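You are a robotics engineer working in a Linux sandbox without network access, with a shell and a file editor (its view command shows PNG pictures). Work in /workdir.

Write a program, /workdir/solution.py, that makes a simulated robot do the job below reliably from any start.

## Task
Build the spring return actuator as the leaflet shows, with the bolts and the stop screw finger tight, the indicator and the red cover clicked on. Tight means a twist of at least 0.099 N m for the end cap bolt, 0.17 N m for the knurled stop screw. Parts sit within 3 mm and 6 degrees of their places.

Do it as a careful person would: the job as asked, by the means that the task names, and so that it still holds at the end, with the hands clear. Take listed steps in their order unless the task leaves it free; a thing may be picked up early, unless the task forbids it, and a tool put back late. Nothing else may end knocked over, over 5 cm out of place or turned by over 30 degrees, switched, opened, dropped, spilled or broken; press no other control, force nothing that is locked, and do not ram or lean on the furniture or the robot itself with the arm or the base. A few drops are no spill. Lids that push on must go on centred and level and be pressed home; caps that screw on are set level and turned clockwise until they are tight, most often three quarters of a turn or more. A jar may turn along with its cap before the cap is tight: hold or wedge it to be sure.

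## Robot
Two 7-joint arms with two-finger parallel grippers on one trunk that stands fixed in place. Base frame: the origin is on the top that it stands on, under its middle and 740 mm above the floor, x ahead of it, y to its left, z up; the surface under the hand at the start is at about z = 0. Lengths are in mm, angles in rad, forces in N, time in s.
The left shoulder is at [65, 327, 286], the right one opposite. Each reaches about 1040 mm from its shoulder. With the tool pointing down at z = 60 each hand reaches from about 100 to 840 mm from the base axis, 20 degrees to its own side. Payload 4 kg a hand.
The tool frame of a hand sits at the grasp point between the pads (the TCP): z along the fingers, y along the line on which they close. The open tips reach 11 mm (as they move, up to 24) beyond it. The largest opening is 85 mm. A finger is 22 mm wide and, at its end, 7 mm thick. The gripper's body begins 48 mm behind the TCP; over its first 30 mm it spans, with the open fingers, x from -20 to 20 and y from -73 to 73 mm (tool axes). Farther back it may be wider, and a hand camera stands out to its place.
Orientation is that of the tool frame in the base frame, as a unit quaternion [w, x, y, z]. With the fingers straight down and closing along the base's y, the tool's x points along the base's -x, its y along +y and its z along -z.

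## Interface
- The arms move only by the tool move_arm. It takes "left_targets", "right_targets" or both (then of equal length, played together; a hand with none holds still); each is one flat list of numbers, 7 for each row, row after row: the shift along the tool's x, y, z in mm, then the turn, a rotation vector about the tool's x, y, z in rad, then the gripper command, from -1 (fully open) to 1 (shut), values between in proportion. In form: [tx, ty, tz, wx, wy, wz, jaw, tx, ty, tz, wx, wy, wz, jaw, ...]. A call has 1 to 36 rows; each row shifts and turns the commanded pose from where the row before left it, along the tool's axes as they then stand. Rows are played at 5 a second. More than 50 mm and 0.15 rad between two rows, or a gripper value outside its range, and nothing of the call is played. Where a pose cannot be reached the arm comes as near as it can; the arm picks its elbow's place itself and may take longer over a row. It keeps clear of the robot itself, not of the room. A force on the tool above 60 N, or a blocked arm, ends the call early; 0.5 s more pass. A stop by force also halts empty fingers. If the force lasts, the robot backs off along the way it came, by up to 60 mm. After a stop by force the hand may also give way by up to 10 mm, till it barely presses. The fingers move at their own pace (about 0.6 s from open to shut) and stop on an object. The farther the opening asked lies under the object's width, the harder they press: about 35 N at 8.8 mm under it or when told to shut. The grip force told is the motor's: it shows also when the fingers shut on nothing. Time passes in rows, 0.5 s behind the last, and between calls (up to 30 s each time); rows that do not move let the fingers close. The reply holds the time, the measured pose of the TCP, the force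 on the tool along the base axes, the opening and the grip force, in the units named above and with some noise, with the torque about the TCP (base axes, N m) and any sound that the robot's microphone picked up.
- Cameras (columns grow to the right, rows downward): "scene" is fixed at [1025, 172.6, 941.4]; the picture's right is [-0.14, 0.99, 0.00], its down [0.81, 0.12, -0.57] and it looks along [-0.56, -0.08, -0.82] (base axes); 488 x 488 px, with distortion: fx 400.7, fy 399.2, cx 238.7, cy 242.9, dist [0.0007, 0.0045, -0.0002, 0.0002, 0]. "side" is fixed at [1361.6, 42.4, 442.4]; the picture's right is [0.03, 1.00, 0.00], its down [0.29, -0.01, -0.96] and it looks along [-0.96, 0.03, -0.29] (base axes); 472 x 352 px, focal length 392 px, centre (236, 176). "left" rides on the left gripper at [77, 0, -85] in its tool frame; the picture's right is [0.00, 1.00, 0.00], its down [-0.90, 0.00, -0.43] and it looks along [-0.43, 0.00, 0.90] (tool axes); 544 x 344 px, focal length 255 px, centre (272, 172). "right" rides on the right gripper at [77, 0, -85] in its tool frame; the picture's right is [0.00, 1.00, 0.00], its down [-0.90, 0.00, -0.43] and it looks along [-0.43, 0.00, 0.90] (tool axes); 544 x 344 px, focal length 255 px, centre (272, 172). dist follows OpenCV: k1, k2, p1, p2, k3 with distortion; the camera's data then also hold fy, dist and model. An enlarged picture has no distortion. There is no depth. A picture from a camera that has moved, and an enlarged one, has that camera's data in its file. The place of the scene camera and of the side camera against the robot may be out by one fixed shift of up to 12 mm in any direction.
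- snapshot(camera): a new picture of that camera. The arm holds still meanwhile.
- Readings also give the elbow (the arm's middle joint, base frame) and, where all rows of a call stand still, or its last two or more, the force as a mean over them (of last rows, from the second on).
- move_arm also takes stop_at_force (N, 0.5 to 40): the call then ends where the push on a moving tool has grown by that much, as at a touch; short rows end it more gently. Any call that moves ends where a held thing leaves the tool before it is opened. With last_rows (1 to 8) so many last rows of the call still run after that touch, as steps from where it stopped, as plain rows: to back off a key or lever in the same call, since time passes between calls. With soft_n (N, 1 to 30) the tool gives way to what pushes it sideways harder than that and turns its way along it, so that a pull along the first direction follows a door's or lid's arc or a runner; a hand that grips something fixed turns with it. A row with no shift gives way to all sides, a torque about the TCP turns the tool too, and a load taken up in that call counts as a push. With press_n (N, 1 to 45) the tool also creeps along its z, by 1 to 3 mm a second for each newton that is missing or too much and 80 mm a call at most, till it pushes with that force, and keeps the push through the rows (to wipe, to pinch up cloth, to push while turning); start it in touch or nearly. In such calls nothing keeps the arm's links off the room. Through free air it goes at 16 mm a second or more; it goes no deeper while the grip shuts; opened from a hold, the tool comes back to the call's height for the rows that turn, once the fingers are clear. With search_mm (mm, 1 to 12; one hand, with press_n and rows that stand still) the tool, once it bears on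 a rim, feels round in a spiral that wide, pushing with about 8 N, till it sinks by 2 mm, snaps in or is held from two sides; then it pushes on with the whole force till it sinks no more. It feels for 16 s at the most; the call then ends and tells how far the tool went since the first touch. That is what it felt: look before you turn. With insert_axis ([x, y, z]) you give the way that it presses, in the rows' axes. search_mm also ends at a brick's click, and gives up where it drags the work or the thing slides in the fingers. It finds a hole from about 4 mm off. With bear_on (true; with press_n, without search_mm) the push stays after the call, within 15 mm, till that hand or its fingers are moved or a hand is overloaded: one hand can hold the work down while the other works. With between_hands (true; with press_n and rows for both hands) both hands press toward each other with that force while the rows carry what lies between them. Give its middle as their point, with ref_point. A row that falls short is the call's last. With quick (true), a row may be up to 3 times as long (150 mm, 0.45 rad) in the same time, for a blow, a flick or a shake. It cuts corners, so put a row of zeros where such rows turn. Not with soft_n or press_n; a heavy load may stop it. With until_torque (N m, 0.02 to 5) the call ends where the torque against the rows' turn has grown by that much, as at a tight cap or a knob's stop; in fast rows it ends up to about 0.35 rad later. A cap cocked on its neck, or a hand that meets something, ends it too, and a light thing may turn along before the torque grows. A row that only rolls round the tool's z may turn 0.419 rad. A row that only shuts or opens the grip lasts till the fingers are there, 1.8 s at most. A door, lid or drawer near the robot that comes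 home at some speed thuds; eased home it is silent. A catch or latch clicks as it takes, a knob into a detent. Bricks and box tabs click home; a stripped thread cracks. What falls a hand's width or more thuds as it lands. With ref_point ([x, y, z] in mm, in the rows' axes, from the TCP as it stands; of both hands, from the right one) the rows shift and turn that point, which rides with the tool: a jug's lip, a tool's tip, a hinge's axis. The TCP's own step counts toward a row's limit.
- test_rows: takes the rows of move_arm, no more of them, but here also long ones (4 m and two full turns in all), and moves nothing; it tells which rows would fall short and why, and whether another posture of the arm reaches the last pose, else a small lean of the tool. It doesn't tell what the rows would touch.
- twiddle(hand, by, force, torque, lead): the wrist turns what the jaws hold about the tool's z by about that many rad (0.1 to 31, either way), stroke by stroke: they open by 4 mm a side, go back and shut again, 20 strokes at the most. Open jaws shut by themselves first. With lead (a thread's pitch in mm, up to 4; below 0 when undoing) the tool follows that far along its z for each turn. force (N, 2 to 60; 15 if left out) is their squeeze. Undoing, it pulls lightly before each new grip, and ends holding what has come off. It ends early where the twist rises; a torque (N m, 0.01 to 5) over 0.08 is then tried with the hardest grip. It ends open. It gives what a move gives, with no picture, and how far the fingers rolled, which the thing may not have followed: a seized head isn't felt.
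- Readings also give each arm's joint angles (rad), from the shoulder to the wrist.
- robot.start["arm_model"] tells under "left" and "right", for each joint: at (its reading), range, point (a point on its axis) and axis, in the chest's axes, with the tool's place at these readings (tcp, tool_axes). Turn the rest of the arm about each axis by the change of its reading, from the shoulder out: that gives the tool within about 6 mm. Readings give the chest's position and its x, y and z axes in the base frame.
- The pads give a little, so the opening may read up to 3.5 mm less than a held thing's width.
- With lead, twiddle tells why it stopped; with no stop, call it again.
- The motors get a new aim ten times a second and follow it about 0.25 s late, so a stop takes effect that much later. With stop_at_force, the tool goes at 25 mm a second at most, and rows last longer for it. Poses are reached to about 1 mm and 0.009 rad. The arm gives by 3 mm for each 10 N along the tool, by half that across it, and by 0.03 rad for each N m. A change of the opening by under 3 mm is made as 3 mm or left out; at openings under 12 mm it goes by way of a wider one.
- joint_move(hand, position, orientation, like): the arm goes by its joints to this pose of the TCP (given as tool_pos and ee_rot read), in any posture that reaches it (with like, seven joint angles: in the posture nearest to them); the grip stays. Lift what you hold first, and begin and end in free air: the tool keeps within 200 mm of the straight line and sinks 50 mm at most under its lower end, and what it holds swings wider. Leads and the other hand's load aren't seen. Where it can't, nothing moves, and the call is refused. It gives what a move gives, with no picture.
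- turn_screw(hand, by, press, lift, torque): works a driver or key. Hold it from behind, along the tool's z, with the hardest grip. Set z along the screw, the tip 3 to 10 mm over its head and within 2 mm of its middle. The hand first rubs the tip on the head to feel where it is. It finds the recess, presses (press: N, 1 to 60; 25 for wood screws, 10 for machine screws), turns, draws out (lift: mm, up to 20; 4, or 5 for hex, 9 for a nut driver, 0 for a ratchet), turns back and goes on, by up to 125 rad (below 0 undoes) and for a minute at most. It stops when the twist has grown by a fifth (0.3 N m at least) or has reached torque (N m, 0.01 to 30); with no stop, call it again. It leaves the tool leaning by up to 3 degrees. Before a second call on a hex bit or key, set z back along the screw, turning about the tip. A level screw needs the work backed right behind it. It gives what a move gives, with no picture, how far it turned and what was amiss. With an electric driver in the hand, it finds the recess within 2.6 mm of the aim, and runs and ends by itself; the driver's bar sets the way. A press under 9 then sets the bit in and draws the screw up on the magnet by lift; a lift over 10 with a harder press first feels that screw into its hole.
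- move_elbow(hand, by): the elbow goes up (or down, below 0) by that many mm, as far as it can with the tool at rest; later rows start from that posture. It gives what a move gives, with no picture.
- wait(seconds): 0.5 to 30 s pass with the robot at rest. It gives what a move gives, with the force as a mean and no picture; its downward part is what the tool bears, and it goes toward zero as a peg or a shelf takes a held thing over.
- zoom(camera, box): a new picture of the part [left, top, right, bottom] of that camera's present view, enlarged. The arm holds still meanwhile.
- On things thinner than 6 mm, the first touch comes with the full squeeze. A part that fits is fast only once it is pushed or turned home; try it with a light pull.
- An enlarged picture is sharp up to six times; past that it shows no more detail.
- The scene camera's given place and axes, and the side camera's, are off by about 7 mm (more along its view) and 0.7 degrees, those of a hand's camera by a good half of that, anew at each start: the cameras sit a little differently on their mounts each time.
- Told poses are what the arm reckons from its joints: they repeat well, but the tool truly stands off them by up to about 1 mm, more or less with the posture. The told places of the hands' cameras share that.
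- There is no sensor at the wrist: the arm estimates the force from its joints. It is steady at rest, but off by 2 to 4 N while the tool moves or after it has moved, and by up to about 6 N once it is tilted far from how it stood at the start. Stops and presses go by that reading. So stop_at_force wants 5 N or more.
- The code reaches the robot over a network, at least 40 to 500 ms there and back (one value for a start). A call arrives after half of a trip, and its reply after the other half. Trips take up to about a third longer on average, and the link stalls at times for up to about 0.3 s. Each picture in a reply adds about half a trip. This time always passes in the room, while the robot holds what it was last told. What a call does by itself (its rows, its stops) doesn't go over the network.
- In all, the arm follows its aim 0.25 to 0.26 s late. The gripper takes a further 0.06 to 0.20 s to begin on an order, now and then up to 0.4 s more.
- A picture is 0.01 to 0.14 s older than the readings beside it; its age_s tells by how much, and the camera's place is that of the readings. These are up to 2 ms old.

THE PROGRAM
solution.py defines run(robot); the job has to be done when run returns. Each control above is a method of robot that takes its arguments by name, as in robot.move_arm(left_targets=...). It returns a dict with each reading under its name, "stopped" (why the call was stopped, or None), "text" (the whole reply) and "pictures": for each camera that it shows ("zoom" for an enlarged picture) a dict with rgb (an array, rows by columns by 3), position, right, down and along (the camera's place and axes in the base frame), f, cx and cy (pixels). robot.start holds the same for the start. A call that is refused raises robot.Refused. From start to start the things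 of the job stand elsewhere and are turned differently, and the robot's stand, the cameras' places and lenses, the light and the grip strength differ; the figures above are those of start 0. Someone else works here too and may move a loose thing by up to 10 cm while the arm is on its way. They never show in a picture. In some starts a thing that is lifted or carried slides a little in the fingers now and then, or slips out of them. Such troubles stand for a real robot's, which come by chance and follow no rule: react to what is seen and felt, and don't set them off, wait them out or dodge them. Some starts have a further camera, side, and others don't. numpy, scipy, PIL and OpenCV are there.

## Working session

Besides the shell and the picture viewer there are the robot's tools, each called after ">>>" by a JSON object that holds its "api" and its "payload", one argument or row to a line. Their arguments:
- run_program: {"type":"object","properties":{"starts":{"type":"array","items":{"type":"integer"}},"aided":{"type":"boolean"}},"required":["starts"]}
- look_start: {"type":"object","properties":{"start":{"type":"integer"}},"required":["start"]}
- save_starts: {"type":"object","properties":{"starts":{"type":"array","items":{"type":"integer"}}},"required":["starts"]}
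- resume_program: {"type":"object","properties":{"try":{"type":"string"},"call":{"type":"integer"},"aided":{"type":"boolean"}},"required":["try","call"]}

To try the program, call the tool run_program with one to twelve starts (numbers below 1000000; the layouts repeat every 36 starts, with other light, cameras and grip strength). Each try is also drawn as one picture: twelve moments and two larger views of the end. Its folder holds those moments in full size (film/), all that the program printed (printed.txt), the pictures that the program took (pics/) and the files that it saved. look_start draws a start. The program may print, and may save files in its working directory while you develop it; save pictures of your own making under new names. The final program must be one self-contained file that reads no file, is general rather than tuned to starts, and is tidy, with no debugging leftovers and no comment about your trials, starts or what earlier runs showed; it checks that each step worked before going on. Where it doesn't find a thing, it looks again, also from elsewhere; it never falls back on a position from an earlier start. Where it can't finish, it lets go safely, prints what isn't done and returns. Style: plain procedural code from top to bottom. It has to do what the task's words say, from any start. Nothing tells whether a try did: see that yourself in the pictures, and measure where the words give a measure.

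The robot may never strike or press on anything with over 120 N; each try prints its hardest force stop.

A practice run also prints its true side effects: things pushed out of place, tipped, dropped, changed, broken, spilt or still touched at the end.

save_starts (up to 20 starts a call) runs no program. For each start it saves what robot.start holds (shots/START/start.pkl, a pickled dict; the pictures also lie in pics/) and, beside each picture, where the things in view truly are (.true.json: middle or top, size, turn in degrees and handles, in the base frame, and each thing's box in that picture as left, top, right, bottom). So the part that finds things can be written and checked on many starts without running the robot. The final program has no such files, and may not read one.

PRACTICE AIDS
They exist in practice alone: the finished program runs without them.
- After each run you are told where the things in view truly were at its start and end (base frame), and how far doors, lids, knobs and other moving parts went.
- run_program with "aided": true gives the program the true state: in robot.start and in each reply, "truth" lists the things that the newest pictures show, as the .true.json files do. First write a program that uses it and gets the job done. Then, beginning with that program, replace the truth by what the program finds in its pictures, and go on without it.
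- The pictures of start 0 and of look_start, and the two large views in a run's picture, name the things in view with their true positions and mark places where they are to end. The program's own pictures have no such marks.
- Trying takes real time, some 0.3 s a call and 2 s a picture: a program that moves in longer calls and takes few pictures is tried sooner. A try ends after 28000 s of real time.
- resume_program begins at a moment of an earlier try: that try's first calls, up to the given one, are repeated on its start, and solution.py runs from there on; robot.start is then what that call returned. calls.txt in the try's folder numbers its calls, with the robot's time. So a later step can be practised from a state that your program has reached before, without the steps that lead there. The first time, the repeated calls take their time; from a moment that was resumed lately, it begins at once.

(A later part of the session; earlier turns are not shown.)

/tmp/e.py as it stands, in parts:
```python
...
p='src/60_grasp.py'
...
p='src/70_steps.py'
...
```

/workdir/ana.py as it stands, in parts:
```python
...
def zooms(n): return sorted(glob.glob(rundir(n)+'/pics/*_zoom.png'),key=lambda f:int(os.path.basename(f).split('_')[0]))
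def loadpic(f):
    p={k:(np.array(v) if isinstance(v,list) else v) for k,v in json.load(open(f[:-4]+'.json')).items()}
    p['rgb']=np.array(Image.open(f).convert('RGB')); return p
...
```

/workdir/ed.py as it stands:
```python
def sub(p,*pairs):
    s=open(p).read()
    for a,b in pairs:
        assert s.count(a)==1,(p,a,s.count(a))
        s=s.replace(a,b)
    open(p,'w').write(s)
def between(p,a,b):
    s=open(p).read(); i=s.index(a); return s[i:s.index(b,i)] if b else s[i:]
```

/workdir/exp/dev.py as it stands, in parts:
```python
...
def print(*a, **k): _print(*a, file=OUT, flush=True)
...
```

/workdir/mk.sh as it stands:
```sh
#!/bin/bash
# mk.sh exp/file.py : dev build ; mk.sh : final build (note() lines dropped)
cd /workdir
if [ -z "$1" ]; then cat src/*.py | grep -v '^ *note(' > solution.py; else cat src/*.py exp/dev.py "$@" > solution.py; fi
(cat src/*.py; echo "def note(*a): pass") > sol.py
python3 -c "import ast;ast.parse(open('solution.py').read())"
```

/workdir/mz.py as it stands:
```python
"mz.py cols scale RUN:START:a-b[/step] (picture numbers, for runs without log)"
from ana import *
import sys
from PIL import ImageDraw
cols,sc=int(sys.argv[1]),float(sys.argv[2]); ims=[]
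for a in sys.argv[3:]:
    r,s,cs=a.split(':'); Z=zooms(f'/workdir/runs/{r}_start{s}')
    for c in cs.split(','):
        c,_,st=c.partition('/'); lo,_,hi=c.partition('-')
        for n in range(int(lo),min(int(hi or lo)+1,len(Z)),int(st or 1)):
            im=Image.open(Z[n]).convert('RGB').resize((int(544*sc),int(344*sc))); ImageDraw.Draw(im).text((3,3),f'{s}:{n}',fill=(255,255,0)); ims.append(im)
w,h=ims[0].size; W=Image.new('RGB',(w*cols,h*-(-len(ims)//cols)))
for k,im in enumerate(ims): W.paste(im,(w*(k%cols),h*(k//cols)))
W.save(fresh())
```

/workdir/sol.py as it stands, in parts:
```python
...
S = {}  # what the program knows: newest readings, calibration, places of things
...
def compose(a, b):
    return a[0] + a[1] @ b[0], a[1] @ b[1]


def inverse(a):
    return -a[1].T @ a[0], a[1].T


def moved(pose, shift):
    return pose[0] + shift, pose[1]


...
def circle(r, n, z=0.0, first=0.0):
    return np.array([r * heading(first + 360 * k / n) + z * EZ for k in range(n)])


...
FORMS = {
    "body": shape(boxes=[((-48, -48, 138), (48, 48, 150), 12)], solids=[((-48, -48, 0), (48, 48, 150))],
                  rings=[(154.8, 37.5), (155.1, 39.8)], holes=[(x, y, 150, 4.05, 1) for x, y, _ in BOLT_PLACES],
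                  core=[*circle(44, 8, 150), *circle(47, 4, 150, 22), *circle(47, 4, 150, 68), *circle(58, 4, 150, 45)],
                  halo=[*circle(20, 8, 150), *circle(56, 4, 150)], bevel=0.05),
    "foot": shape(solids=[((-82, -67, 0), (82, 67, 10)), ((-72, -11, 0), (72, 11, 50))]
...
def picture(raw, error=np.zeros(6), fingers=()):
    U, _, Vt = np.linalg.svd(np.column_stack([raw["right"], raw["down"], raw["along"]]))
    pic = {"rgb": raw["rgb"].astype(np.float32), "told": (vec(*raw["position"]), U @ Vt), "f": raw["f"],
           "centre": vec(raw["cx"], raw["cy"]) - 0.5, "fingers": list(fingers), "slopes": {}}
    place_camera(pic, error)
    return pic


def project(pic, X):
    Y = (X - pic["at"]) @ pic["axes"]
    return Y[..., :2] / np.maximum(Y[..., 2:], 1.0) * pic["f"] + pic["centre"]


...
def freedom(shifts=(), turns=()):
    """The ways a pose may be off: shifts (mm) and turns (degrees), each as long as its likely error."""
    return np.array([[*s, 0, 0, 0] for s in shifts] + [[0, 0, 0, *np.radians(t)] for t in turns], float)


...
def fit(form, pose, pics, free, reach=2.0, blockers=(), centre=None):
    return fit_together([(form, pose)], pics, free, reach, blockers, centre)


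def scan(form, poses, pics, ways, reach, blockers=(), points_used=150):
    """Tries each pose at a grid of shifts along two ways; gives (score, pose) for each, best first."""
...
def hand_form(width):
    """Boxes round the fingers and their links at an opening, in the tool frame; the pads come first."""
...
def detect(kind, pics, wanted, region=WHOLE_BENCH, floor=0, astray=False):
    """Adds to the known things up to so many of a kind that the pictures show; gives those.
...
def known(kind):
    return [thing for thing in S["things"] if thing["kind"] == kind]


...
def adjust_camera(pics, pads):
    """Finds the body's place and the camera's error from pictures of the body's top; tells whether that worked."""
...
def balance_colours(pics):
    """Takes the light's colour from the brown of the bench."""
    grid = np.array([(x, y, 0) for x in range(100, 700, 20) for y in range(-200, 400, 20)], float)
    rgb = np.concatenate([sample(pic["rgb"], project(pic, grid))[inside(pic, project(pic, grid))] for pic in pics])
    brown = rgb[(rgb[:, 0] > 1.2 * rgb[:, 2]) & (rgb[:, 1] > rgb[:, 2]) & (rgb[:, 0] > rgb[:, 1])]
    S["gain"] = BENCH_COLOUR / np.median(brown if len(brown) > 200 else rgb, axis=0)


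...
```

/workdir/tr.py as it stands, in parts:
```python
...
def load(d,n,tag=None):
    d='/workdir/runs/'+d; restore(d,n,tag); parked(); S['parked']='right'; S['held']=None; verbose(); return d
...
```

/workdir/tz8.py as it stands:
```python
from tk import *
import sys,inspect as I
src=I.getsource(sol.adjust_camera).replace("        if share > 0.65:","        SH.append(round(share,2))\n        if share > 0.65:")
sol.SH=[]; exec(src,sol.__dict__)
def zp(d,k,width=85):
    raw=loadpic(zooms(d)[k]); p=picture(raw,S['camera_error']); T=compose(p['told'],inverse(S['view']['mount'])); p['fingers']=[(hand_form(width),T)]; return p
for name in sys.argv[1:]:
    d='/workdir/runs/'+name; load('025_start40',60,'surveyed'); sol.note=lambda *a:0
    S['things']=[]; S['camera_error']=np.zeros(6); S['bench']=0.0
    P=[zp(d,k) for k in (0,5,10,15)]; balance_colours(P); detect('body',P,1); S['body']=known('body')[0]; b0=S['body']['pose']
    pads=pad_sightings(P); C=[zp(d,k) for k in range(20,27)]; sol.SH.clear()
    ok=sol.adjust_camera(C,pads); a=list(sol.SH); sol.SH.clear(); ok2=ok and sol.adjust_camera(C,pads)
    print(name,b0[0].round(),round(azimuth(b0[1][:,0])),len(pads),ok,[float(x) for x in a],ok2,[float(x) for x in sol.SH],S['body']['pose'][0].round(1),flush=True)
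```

```bash
cd /workdir; export OMP_NUM_THREADS=1; sed -n 205,280p src/50_find.py; A=$(ls -d runs/032_* runs/030_* | sed 's#runs/##'); B=$(ls -d runs/029_* runs/028_* | sed 's#runs/##'); (timeout 550 python3 tz8.py $A > /tmp/ca.txt 2>&1 &); timeout 550 python3 tz8.py $B > /tmp/cb.txt 2>&1; sleep 20; cat /tmp/ca.txt /tmp/cb.txt | cut -c1-150
```

```text
    def trust(pose):
        return 0.6 ** sum(np.linalg.norm(middle_of(kind, pose) - place) < 25 for place in S["looked in vain"][kind])

    seen = [(score * trust(pose), pose, vote)
            for score, pose, vote in sightings(kind, pics, region, wanted + 2, floor, astray)]
    added = []
    for score, pose, vote in sorted(seen, key=lambda entry: -entry[0] * min(entry[2], 0.6)):
        if score > 0.25 and len(added) < wanted and not overlaps(kind, pose):
            added.append({"kind": kind, "pose": pose, "fitted": False, "astray": astray})
            S["things"].append(added[-1])
    return added


def known(kind):
    return [thing for thing in S["things"] if thing["kind"] == kind]


def missing(kind):
    return KINDS[kind][0] - len(known(kind))


def forget(thing):
    S["things"] = [other for other in S["things"] if other is not thing]


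def pad_sightings(pics):
    """For whole views that show the open fingers well: the picture, the pads' corners, and where they fall in it."""
    seen, corners = [], PAD_FACES.reshape(-1, 3)
    for pic in pics:
        told, bare = pic["fingers"][0][1], dict(pic, fingers=[])
        tries = [moved(told, pic["axes"][:, 2] * depth) for depth in range(-12, 13, 2)]
        pose = scan(FORMS["pads"], tries, [bare], pic["axes"].T, 8)[0][1]
        for reach in (2.0, 1.0):
            pose, share = fit(FORMS["pads"], pose, [bare], freedom(3 * np.eye(3), 0.5 * np.eye(3)), reach)
        if share > 0.75:
            seen.append((bare, corners @ told[1].T + told[0], project(pic, corners @ pose[1].T + pose[0])))
    return seen


def adjust_camera(pics, pads):
    """Finds the body's place and the camera's error from pictures of the body's top; tells whether that worked."""
    body, marks = S["body"], np.concatenate([BOLT_PLACES + BODY_TOP * EZ, circle(39, 4, BODY_TOP + 5)])
    seen, top = [], body["pose"][0] + BODY_TOP * body["pose"][1][:, 2]
    body["pose"] = top - BODY_TOP * EZ, frame(EZ, body["pose"][1][:, 0])
    for pic in pics:
        sight = frame(top - pic["at"], EX + 0.1 * EY)
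        tries = [moved(spun(body["pose"], spin), sight[:, 2] * depth)
                 for depth in range(-20, 21, 4) for spin in range(-9, 10, 3)]
        pose = scan(FORMS["body"], tries, [pic], sight.T, 14)[0][1]
        for reach in (3.0, 1.2):
            pose, share = fit(FORMS["body"], pose, [pic], freedom(np.eye(3) * 4, np.eye(3) * 1.5), reach, centre=top)
        if share > 0.65:
            seen.append((pic, project(pic, marks @ pose[1].T + pose[0])))
    if len(seen) < 4:
        return False

    def misfit(x):
        pose = nudged(body["pose"], vec(*x[6:9], 0, 0, x[9]), body["pose"][0])
        errors = [x[:3] / 4, x[3:6] / 0.008, x[6:9] / 20]
        for pic, uv in seen:
            place_camera(pic, x[:6])
            off = (project(pic, marks @ pose[1].T + pose[0]) - uv) * np.linalg.norm(top - pic["at"]) / pic["f"]
            errors += [off.mean(0) / 0.25, (off - off.mean(0)).ravel() / 0.08]
        for pic, corners, uv in pads:
            place_camera(pic, x[:6])
            errors.append((project(pic, corners) - uv).ravel() / 1.0)
        return np.concatenate(errors)

    x = least_squares(misfit, np.concatenate([S["camera_error"], np.zeros(4)]), loss="soft_l1",
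                      x_scale=vec(1, 1, 1, 0.005, 0.005, 0.005, 1, 1, 1, 0.005)).x
    S["camera_error"] = x[:6]
    body["pose"] = nudged(body["pose"], vec(*x[6:9], 0, 0, x[9]), body["pose"][0])
    S["bench"] = body["pose"][0][2]
    for pic in pics:
        place_camera(pic, x[:6])
    return True
030_start101 [396. 158.  -2.] 45 4 True [0.87, 0.82, 0.83, 0.84, 0.91, 0.88, 0.9] True [0.87, 0.82, 0.83, 0.84, 0.91, 0.88, 0.89] [399.1 166.7  -0.2]
030_start80 [362. 201.   0.] 135 4 True [0.89, 0.78, 0.83, 0.86, 0.91, 0.79, 0.92] True [0.89, 0.78, 0.83, 0.85, 0.91, 0.79, 0.92] [364.3 201.2  -0.1]
030_start83 [365. 204.  -0.] 46 4 True [0.9, 0.85, 0.85, 0.87, 0.89, 0.91, 0.94] True [0.9, 0.85, 0.85, 0.87, 0.89, 0.91, 0.94] [363.7 201.6  -0.3]
030_start86 [365. 129.   2.] 131 4 True [0.89, 0.82, 0.83, 0.86, 0.93, 0.89, 0.93] True [0.89, 0.82, 0.83, 0.86, 0.93, 0.89, 0.93] [364.1 131.3   0. ]
030_start87 [363. 140.  -1.] 135 4 True [0.88, 0.83, 0.81, 0.86, 0.91, 0.89, 0.89] True [0.88, 0.83, 0.81, 0.86, 0.91, 0.89, 0.89] [364.7 131.   -0.2]
030_start88 [364. 202.   3.] 44 4 True [0.81, 0.8, 0.76, 0.8, 0.84, 0.75, 0.81] True [0.82, 0.8, 0.76, 0.8, 0.84, 0.75, 0.81] [364.3 201.   -0.1]
030_start89 [358. 130.  -2.] 135 4 True [0.86, 0.76, 0.8, 0.85, 0.91, 0.79, 0.88] True [0.86, 0.76, 0.8, 0.85, 0.91, 0.82, 0.87] [364.6 130.4   0.1]
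030_start90 [365. 201.  -1.] 135 4 True [0.88, 0.85, 0.79, 0.88, 0.94, 0.89, 0.85] True [0.88, 0.85, 0.79, 0.88, 0.94, 0.89, 0.85] [363.9 201.3   0.1]
030_start91 [408. 165.  -2.] 44 4 True [0.87, 0.83, 0.84, 0.86, 0.91, 0.87, 0.91] True [0.87, 0.83, 0.84, 0.86, 0.91, 0.87, 0.91] [400.4 167.1  -0.2]
030_start96 [404. 169.  -0.] 45 4 True [0.79, 0.74, 0.77, 0.73, 0.79, 0.71, 0.83] True [0.79, 0.73, 0.77, 0.73, 0.79, 0.71, 0.84] [400.  166.5  -0.3]
030_start99 [363. 127.  -4.] 45 4 True [0.89, 0.83, 0.8, 0.86, 0.89, 0.87, 0.92] True [0.89, 0.83, 0.79, 0.86, 0.89, 0.87, 0.92] [363.9 131.   -0.5]
032_start102 [369. 201.  -3.] 134 4 True [0.93, 0.85, 0.86, 0.88, 0.92, 0.9, 0.96] True [0.93, 0.85, 0.86, 0.88, 0.92, 0.9, 0.96] [363.1 202.8  -0.7]
032_start103 [364. 133.   1.] 135 4 True [0.9, 0.79, 0.86, 0.83, 0.84, 0.75, 0.9] True [0.9, 0.79, 0.86, 0.83, 0.84, 0.75, 0.9] [364.1 129.7  -0.3]
032_start104 [366. 134.   2.] 44 4 True [0.87, 0.84, 0.82, 0.87, 0.9, 0.89, 0.88] True [0.87, 0.83, 0.82, 0.87, 0.9, 0.89, 0.88] [364.7 131.6  -1.1]
032_start105 [369. 126.  -3.] 45 4 True [0.88, 0.8, 0.79, 0.84, 0.9, 0.82, 0.89] True [0.88, 0.81, 0.79, 0.85, 0.9, 0.82, 0.89] [364.9 130.   -0.4]
032_start106 [366. 131.   0.] 45 4 True [0.87, 0.87, 0.83, 0.87, 0.91, 0.92, 0.9] True [0.87, 0.87, 0.83, 0.87, 0.91, 0.92, 0.9] [365.  131.2  -0.1]
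032_start107 [362. 196.   1.] 134 4 True [0.83, 0.78, 0.78, 0.81, 0.88, 0.79, 0.89] True [0.84, 0.78, 0.78, 0.81, 0.88, 0.79, 0.89] [363.7 202.3  -0.1
032_start108 [366. 202.   1.] 134 4 True [0.9, 0.83, 0.8, 0.86, 0.93, 0.89, 0.94] True [0.9, 0.82, 0.8, 0.86, 0.93, 0.89, 0.94] [364.9 202.4   0. ]
032_start109 [365. 131.  -1.] 135 4 True [0.89, 0.87, 0.8, 0.9, 0.9, 0.9, 0.91] True [0.89, 0.88, 0.8, 0.9, 0.9, 0.9, 0.91] [364.9 131.3  -0.6]
032_start110 [365. 205.   0.] 45 4 True [0.88, 0.85, 0.77, 0.89, 0.92, 0.92, 0.93] True [0.88, 0.85, 0.77, 0.89, 0.92, 0.92, 0.93] [364.4 201.3  -0.4]
032_start111 [397. 162.   1.] 43 2 True [0.9, 0.79, 0.74, 0.87, 0.87, 0.79, 0.9] True [0.9, 0.78, 0.74, 0.87, 0.86, 0.79, 0.9] [400.5 166.4   4.4]
032_start112 [364. 130.  -0.] 46 4 True [0.9, 0.8, 0.8, 0.85, 0.92, 0.82, 0.88] True [0.9, 0.8, 0.8, 0.86, 0.92, 0.82, 0.88] [363.9 131.    0.1]
032_start137 [396. 164.  -1.] 135 4 True [0.83, 0.75, 0.8, 0.79, 0.86, 0.71, 0.81] True [0.83, 0.76, 0.8, 0.8, 0.86, 0.71, 0.81] [399.  166.2  -0.1]
028_start20 [363. 134.   1.] 45 4 True [0.86, 0.78, 0.75, 0.79, 0.89, 0.77, 0.84] True [0.85, 0.78, 0.75, 0.79, 0.89, 0.77, 0.84] [363.8 131.1   0.1]
028_start21 [364. 201.   2.] 134 4 True [0.81, 0.73, 0.82, 0.73, 0.82, 0.7, 0.84] True [0.8, 0.73, 0.81, 0.73, 0.81, 0.69, 0.84] [364.8 201.4  -0.1]
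028_start22 [404. 168.  -1.] 44 4 True [0.89, 0.84, 0.81, 0.87, 0.91, 0.88, 0.87] True [0.89, 0.84, 0.81, 0.87, 0.91, 0.88, 0.87] [399.8 165.7  -0.1]
028_start23 [296.  64.  -3.] 136 4 True [0.91, 0.78, 0.83, 0.83, 0.87, 0.79, 0.85] True [0.91, 0.79, 0.83, 0.83, 0.87, 0.79, 0.85] [294.5  60.4  -0.1]
028_start25 [367. 132.  -1.] 135 4 True [0.88, 0.81, 0.8, 0.87, 0.92, 0.84, 0.85] True [0.88, 0.81, 0.8, 0.87, 0.92, 0.84, 0.85] [364.  131.   -0.1]
028_start26 [371. 190.  -2.] 45 4 True [0.88, 0.77, 0.86, 0.78, 0.89, 0.35, 0.89] True [0.87, 0.77, 0.86, 0.78, 0.89, 0.8, 0.89] [364.1 201.5  -1. ]
028_start37 [362. 131.   1.] 45 4 True [0.88, 0.85, 0.82, 0.87, 0.92, 0.86, 0.92] True [0.88, 0.85, 0.82, 0.87, 0.92, 0.86, 0.92] [364.5 130.7  -0. ]
028_start66 [364. 197.  -2.] 135 4 True [0.92, 0.92, 0.87, 0.89, 0.95, 0.92, 0.93] True [0.92, 0.92, 0.87, 0.89, 0.95, 0.92, 0.93] [363.5 200.7   0.1]
028_start68 [366. 132.  -2.] 45 4 True [0.91, 0.82, 0.82, 0.87, 0.9, 0.89, 0.91] True [0.91, 0.82, 0.82, 0.87, 0.9, 0.89, 0.91] [364.  131.2  -0.5]
029_start136 [359. 135.  -0.] 50 4 True [0.9, 0.81, 0.78, 0.85, 0.9, 0.85, 0.91] True [0.9, 0.81, 0.78, 0.85, 0.9, 0.85, 0.91] [363.9 130.4  -0.2]
029_start72 [365. 202.  -0.] 45 4 True [0.89, 0.85, 0.85, 0.88, 0.94, 0.91, 0.86] True [0.89, 0.85, 0.85, 0.88, 0.94, 0.91, 0.86] [363.7 201.   -0.2]
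029_start74 [365. 196.   0.] 47 4 True [0.87, 0.79, 0.77, 0.86, 0.95, 0.82, 0.85] True [0.87, 0.79, 0.77, 0.86, 0.95, 0.82, 0.85] [363.7 201.6  -0.2]
029_start75 [402. 161.  -2.] 45 4 True [0.87, 0.83, 0.8, 0.85, 0.9, 0.88, 0.91] True [0.87, 0.83, 0.8, 0.85, 0.9, 0.88, 0.91] [400.  166.   -0.2]
029_start76 [362. 130.  -0.] 44 4 True [0.89, 0.84, 0.82, 0.88, 0.92, 0.88, 0.89] True [0.89, 0.84, 0.82, 0.88, 0.92, 0.88, 0.89] [364.  131.8  -0.3]
029_start77 [363. 204.  -1.] 135 4 True [0.8, 0.72, 0.76, 0.76, 0.8, 0.7, 0.77] True [0.8, 0.72, 0.76, 0.76, 0.79, 0.7, 0.77] [364.9 201.2   0. ]
029_start78 [362. 129.  -3.] 135 4 True [0.9, 0.85, 0.83, 0.89, 0.9, 0.9, 0.97] True [0.9, 0.86, 0.83, 0.89, 0.9, 0.9, 0.97] [363.2 130.7  -0.4]
029_start79 [361. 131.   0.] 135 4 True [0.89, 0.84, 0.79, 0.88, 0.92, 0.88, 0.92] True [0.89, 0.84, 0.79, 0.88, 0.92, 0.88, 0.92] [363.3 131.   -0.1]
029_start81 [361. 198.  -1.] 135 4 True [0.89, 0.85, 0.84, 0.87, 0.91, 0.91, 0.95] True [0.89, 0.85, 0.84, 0.87, 0.91, 0.91, 0.95] [364.1 201.9  -0.9]
029_start82 [366. 132.   2.] 136 4 True [0.89, 0.81, 0.79, 0.85, 0.92, 0.84, 0.88] True [0.89, 0.81, 0.79, 0.85, 0.92, 0.84, 0.88] [364.4 131.5   0.6]
029_start84 [366. 204.   1.] 44 4 True [0.91, 0.89, 0.86, 0.91, 0.91, 0.9, 0.96] True [0.91, 0.89, 0.86, 0.91, 0.91, 0.9, 0.96] [363.1 201.7  -0.2]
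029_start85 [365. 128.  -1.] 45 4 True [0.9, 0.87, 0.76, 0.9, 0.93, 0.89, 0.95] True [0.9, 0.87, 0.76, 0.9, 0.93, 0.89, 0.95] [364.2 130.7  -0.4]
```

```bash
cd /workdir; export OMP_NUM_THREADS=1; cat > ty7.py <<'E'
from tk import *
import sys
def zp(d,k,width=85):
    raw=loadpic(zooms(d)[k]); p=picture(raw,S['camera_error']); T=compose(p['told'],inverse(S['view']['mount'])); p['fingers']=[(hand_form(width),T)]; return p
rows=[]
for name in ('032_start111','032_start104'):
    d='/workdir/runs/'+name; load('025_start40',60,'surveyed'); sol.note=lambda *a:0
    S['things']=[]; S['camera_error']=np.zeros(6); S['bench']=0.0
    P=[zp(d,k) for k in (0,5,10,15)]; balance_colours(P); detect('body',P,1); S['body']=known('body')[0]; b0=S['body']['pose']
    ims=[]
    for pic in P:
        told,bare=pic['fingers'][0][1],dict(pic,fingers=[])
        tries=[moved(told,pic['axes'][:,2]*depth) for depth in range(-12,13,2)]
        sc=scan(FORMS['pads'],tries,[bare],pic['axes'].T,8); out=[]
        for n,(s0,pose) in enumerate(sc):
            for reach in (2.0,1.0): pose,share=fit(FORMS['pads'],pose,[bare],freedom(3*np.eye(3),0.5*np.eye(3)),reach)
            out.append((round(float(s0),2),round(share,2),np.round((pose[0]-told[0])@pic['axes'],1).tolist()))
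            if n==0: p0=pose
        print(name,out[:6])
        im=cv2.resize(pic['rgb'].astype(np.uint8),None,fx=3,fy=3,interpolation=cv2.INTER_CUBIC)
        for u in project(pic,FORMS['pads']['points']@p0[1].T+p0[0])[::3]: cv2.circle(im,tuple(((u+0.5)*3).astype(int)),1,(0,255,0),-1)
        ims.append(np.hstack([im[520:860,300:620],im[520:860,1020:1340]]))
    rows.append(np.vstack(ims))
    C=[zp(d,k) for k in range(20,27)]
    adjust_camera(C,[]); adjust_camera(C,[]); print('no pads',S['camera_error'][:3].round(1),S['body']['pose'][0].round(1))
from PIL import Image
Image.fromarray(np.hstack(rows)).save('v/c.png')
E
python3 ty7.py
```

```text
032_start111 [(0.71, 0.75, [1.7, -5.0, -12.1]), (0.67, 0.71, [4.4, -1.7, -11.4]), (0.62, 0.64, [1.8, -7.2, -7.4]), (0.58, 0.64, [1.8, -7.3, -7.3]), (0.54, 0.56, [1.8, -8.9, -3.9]), (0.51, 0.34, [-6.3, 0.2, -0.7])]
032_start111 [(0.73, 0.77, [1.8, -5.5, -11.1]), (0.67, 0.77, [1.8, -5.5, -11.1]), (0.63, 0.66, [1.8, -7.5, -6.9]), (0.61, 0.66, [1.8, -7.6, -6.7]), (0.54, 0.61, [1.8, -8.5, -4.9]), (0.51, 0.33, [-6.3, 0.2, -0.8])]
032_start111 [(0.71, 0.76, [1.7, -4.9, -12.3]), (0.66, 0.71, [-0.8, -1.7, -11.5]), (0.6, 0.71, [-0.8, -1.7, -11.5]), (0.54, 0.37, [-5.9, 3.0, -4.9]), (0.52, 0.36, [-5.9, 3.0, -4.9]), (0.51, 0.32, [-6.3, 0.1, -0.6])]
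032_start111 [(0.66, 0.74, [1.8, -4.9, -12.4]), (0.6, 0.68, [4.4, -1.8, -11.4]), (0.54, 0.58, [4.4, -3.3, -8.2]), (0.52, 0.56, [4.4, -4.1, -6.5]), (0.48, 0.51, [4.4, -5.2, -4.1]), (0.44, 0.33, [-5.8, 0.4, 0.4])]
no pads [-1.1  2.4 16.2] [400.3 166.7   0.2]
032_start104 [(0.89, 0.96, [-0.2, 0.8, -0.9]), (0.85, 0.96, [-0.2, 0.8, -0.9]), (0.76, 0.96, [-0.2, 0.8, -0.9]), (0.75, 0.82, [-0.2, 2.1, -3.7]), (0.73, 0.66, [2.1, -0.6, -6.5]), (0.7, 0.73, [-0.2, -1.6, 4.0])]
032_start104 [(0.88, 0.96, [-0.2, 0.8, -0.9]), (0.85, 0.95, [-0.2, 0.8, -0.9]), (0.75, 0.95, [-0.2, 0.8, -0.9]), (0.74, 0.82, [-0.2, 2.0, -3.6]), (0.69, 0.71, [-0.2, -2.3, 5.5]), (0.67, 0.69, [2.1, -0.5, -6.5])]
032_start104 [(0.87, 0.94, [-0.1, 0.8, -0.9]), (0.83, 0.94, [-0.1, 0.8, -0.9]), (0.74, 0.82, [-0.1, 2.0, -3.7]), (0.71, 0.95, [-0.1, 0.8, -0.9]), (0.67, 0.64, [2.2, -0.5, -6.7]), (0.66, 0.69, [-2.7, 2.7, 3.7])]
032_start104 [(0.84, 0.93, [-0.2, 0.8, -0.9]), (0.83, 0.93, [-0.2, 0.8, -0.9]), (0.76, 0.81, [-0.1, 2.0, -3.7]), (0.7, 0.93, [-0.2, 0.8, -0.9]), (0.68, 0.73, [-0.1, 2.9, -5.5]), (0.65, 0.73, [-0.2, -1.5, 3.8])]
no pads [-1.4  0.2 -0.2] [364.8 131.5  -0.2]
```

View /workdir/v/c.png

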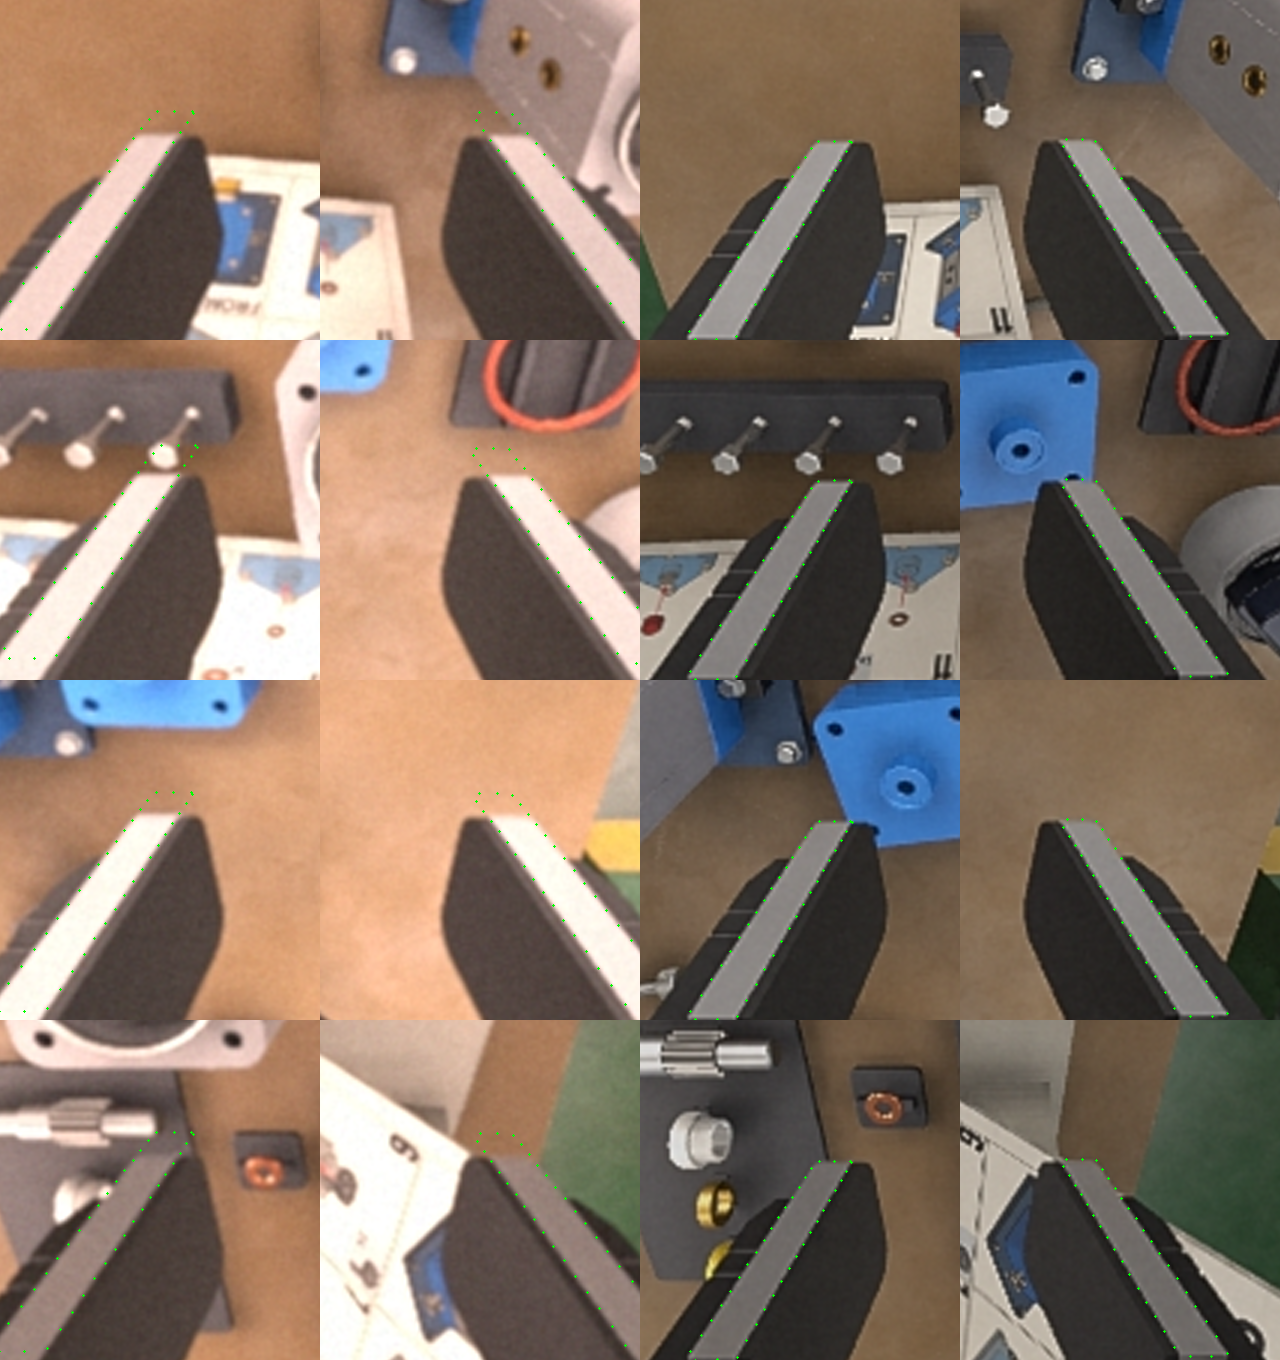

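```bash
cd /workdir; export OMP_NUM_THREADS=1; python3 - <<'E'
from ed import sub
sub('src/50_find.py',('for depth in range(-12, 13, 2)]','for depth in range(-26, 27, 2)]'),
 ('if share > 0.75:\n            seen.append((bare','if share > 0.82:\n            seen.append((bare'),
 ('for depth in range(-20, 21, 4) for spin','for depth in range(-28, 29, 4) for spin'),
 ('errors = [x[:3] / 4, x[3:6]','errors = [x[:3] / (4, 4, 8), x[3:6]'))
sub('tz8.py',("S['body']['pose'][0].round(1),flush","S['body']['pose'][0].round(1),S['camera_error'][:3].round(1),flush"),("[float(x) for x in a],ok2,[float(x) for x in sol.SH]","ok2,min(sol.SH)"))
E
./mk.sh; A=$(ls -d runs/032_* runs/030_* | sed 's#runs/##'); B=$(ls -d runs/029_* runs/028_* | sed 's#runs/##'); timeout 560 python3 tz8.py $A > /tmp/ca2.txt 2>&1 & timeout 560 python3 tz8.py $B > /tmp/cb2.txt 2>&1; wait; cat /tmp/ca2.txt /tmp/cb2.txt | cut -c1-150; python3 mz.py 6 0.4 032:102:196-225/1
```

```text
030_start101 [396. 158.  -2.] 45 4 True True 0.82 [399.1 166.7  -0.2] [-1.4  4.5  9.7]
030_start80 [362. 201.   0.] 135 4 True True 0.79 [364.3 201.2  -0.1] [-1.8 -0.4 -0.6]
030_start83 [365. 204.  -0.] 46 4 True True 0.85 [363.7 201.6  -0.3] [ 3.2 -2.8 -1.2]
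030_start86 [365. 129.   2.] 131 4 True True 0.82 [364.1 131.3   0. ] [ 3.6 -0.4  7.9]
030_start87 [363. 140.  -1.] 135 4 True True 0.8 [364.7 131.   -0.2] [-1.1 -2.5 -5.5]
030_start88 [364. 202.   3.] 44 4 True True 0.75 [364.3 201.   -0.1] [0.8 1.1 2.4]
030_start89 [358. 130.  -2.] 135 4 True True 0.76 [364.6 130.4   0.1] [-4.2 -3.6 -1.6]
030_start90 [365. 201.  -1.] 135 4 True True 0.79 [363.9 201.3   0.1] [ 2.1  1.8 -2.4]
030_start91 [408. 165.  -2.] 44 4 True True 0.83 [400.4 167.1  -0.2] [ 6.6  2.3 -5.7]
030_start96 [404. 169.  -0.] 45 4 True True 0.71 [400.  166.5  -0.3] [ 2.7  0.2 -0.3]
030_start99 [363. 127.  -4.] 45 4 True True 0.8 [363.9 131.   -0.5] [-1.7  3.  -1.3]
032_start102 [369. 201.  -3.] 134 4 True True 0.85 [363.1 202.8  -0.7] [ 1.8  3.8 -4.3]
032_start103 [364. 133.   1.] 135 4 True True 0.75 [364.1 129.7  -0.3] [-0.2 -2.   0.8]
032_start104 [366. 134.   2.] 44 4 True True 0.82 [364.7 131.6  -1.1] [-1.1 -0.3  0.7]
032_start105 [369. 126.  -3.] 45 4 True True 0.79 [364.9 130.   -0.4] [-0.3  5.4  1.2]
032_start106 [366. 131.   0.] 45 4 True True 0.83 [365.  131.2  -0.1] [-0.3  1.3  0.6]
032_start107 [362. 196.   1.] 134 4 True True 0.78 [363.7 202.3  -0.1] [4.3 4.  6.7]
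032_start108 [366. 202.   1.] 134 4 True True 0.8 [364.9 202.4   0. ] [0.6 1.  2.1]
032_start109 [365. 131.  -1.] 135 4 True True 0.8 [364.9 131.3  -0.6] [1.7 0.9 1.4]
032_start110 [365. 205.   0.] 45 4 True True 0.77 [364.4 201.3  -0.4] [ 3.3 -2.4  0.6]
032_start111 [397. 162.   1.] 43 4 True True 0.74 [400.1 166.8  -0.2] [-0.8  2.6 16.5]
032_start112 [364. 130.  -0.] 46 4 True True 0.8 [363.9 131.    0.1] [ 0.5 -0.2 -0.6]
032_start137 [396. 164.  -1.] 135 4 True True 0.71 [399.  166.2  -0.1] [ 0.1 -0.  -2.1]
028_start20 [363. 134.   1.] 45 4 True True 0.75 [363.8 131.1   0.1] [ 1.6 -0.8  4.8]
028_start21 [364. 201.   2.] 134 4 True True 0.69 [364.8 201.4  -0.1] [2.1 2.2 5.3]
028_start22 [404. 168.  -1.] 44 4 True True 0.81 [399.8 165.7  -0.1] [4.9 0.3 0. ]
028_start23 [296.  64.  -3.] 136 4 True True 0.79 [294.5  60.4  -0.1] [ 1.4  0.8 -8.5]
028_start25 [367. 132.  -1.] 135 4 True True 0.8 [364.  131.   -0.1] [ 1.1  1.4 -3.8]
028_start26 [371. 190.  -2.] 45 4 True True 0.77 [364.1 201.5  -0.9] [-0.2  5.5 -2.1]
028_start37 [362. 131.   1.] 45 4 True True 0.82 [364.5 130.7  -0. ] [ 3.9 -0.1  7.5]
028_start66 [364. 197.  -2.] 135 4 True True 0.87 [363.5 200.7   0.1] [-2.7  4.4 -6.8]
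028_start68 [366. 132.  -2.] 45 4 True True 0.82 [364.  131.2  -0.5] [ 3.8  0.5 -3.5]
029_start136 [359. 135.  -0.] 50 4 True True 0.78 [363.9 130.4  -0.2] [ 0.8 -3.9 -3.9]
029_start72 [365. 202.  -0.] 45 4 True True 0.85 [363.7 201.   -0.2] [2.8 1.9 0.1]
029_start74 [365. 196.   0.] 47 4 True True 0.77 [363.7 201.6  -0.2] [ 3.   2.5 10. ]
029_start75 [402. 161.  -2.] 45 4 True True 0.8 [400.  166.   -0.2] [-1.6  3.8  0.4]
029_start76 [362. 130.  -0.] 44 4 True True 0.82 [364.  131.8  -0.3] [3.4 2.9 2.6]
029_start77 [363. 204.  -1.] 135 4 True True 0.7 [364.9 201.2   0. ] [-2.2 -0.3 -3. ]
029_start78 [362. 129.  -3.] 135 4 True True 0.83 [363.2 130.7  -0.4] [-0.6  0.7  0.6]
029_start79 [361. 131.   0.] 135 4 True True 0.79 [363.3 131.   -0.1] [-0.7 -0.4  2.6]
029_start81 [361. 198.  -1.] 135 4 True True 0.84 [364.1 201.9  -0.9] [-2.6  1.2 -1.6]
029_start82 [366. 132.   2.] 136 4 True True 0.79 [364.4 131.5   0.6] [ 2.1 -0.4  1.7]
029_start84 [366. 204.   1.] 44 4 True True 0.86 [363.1 201.7  -0.2] [ 3.5 -0.8  2.5]
029_start85 [365. 128.  -1.] 45 4 True True 0.76 [364.2 130.7  -0.4] [ 2.7  3.3 -2.8]
```

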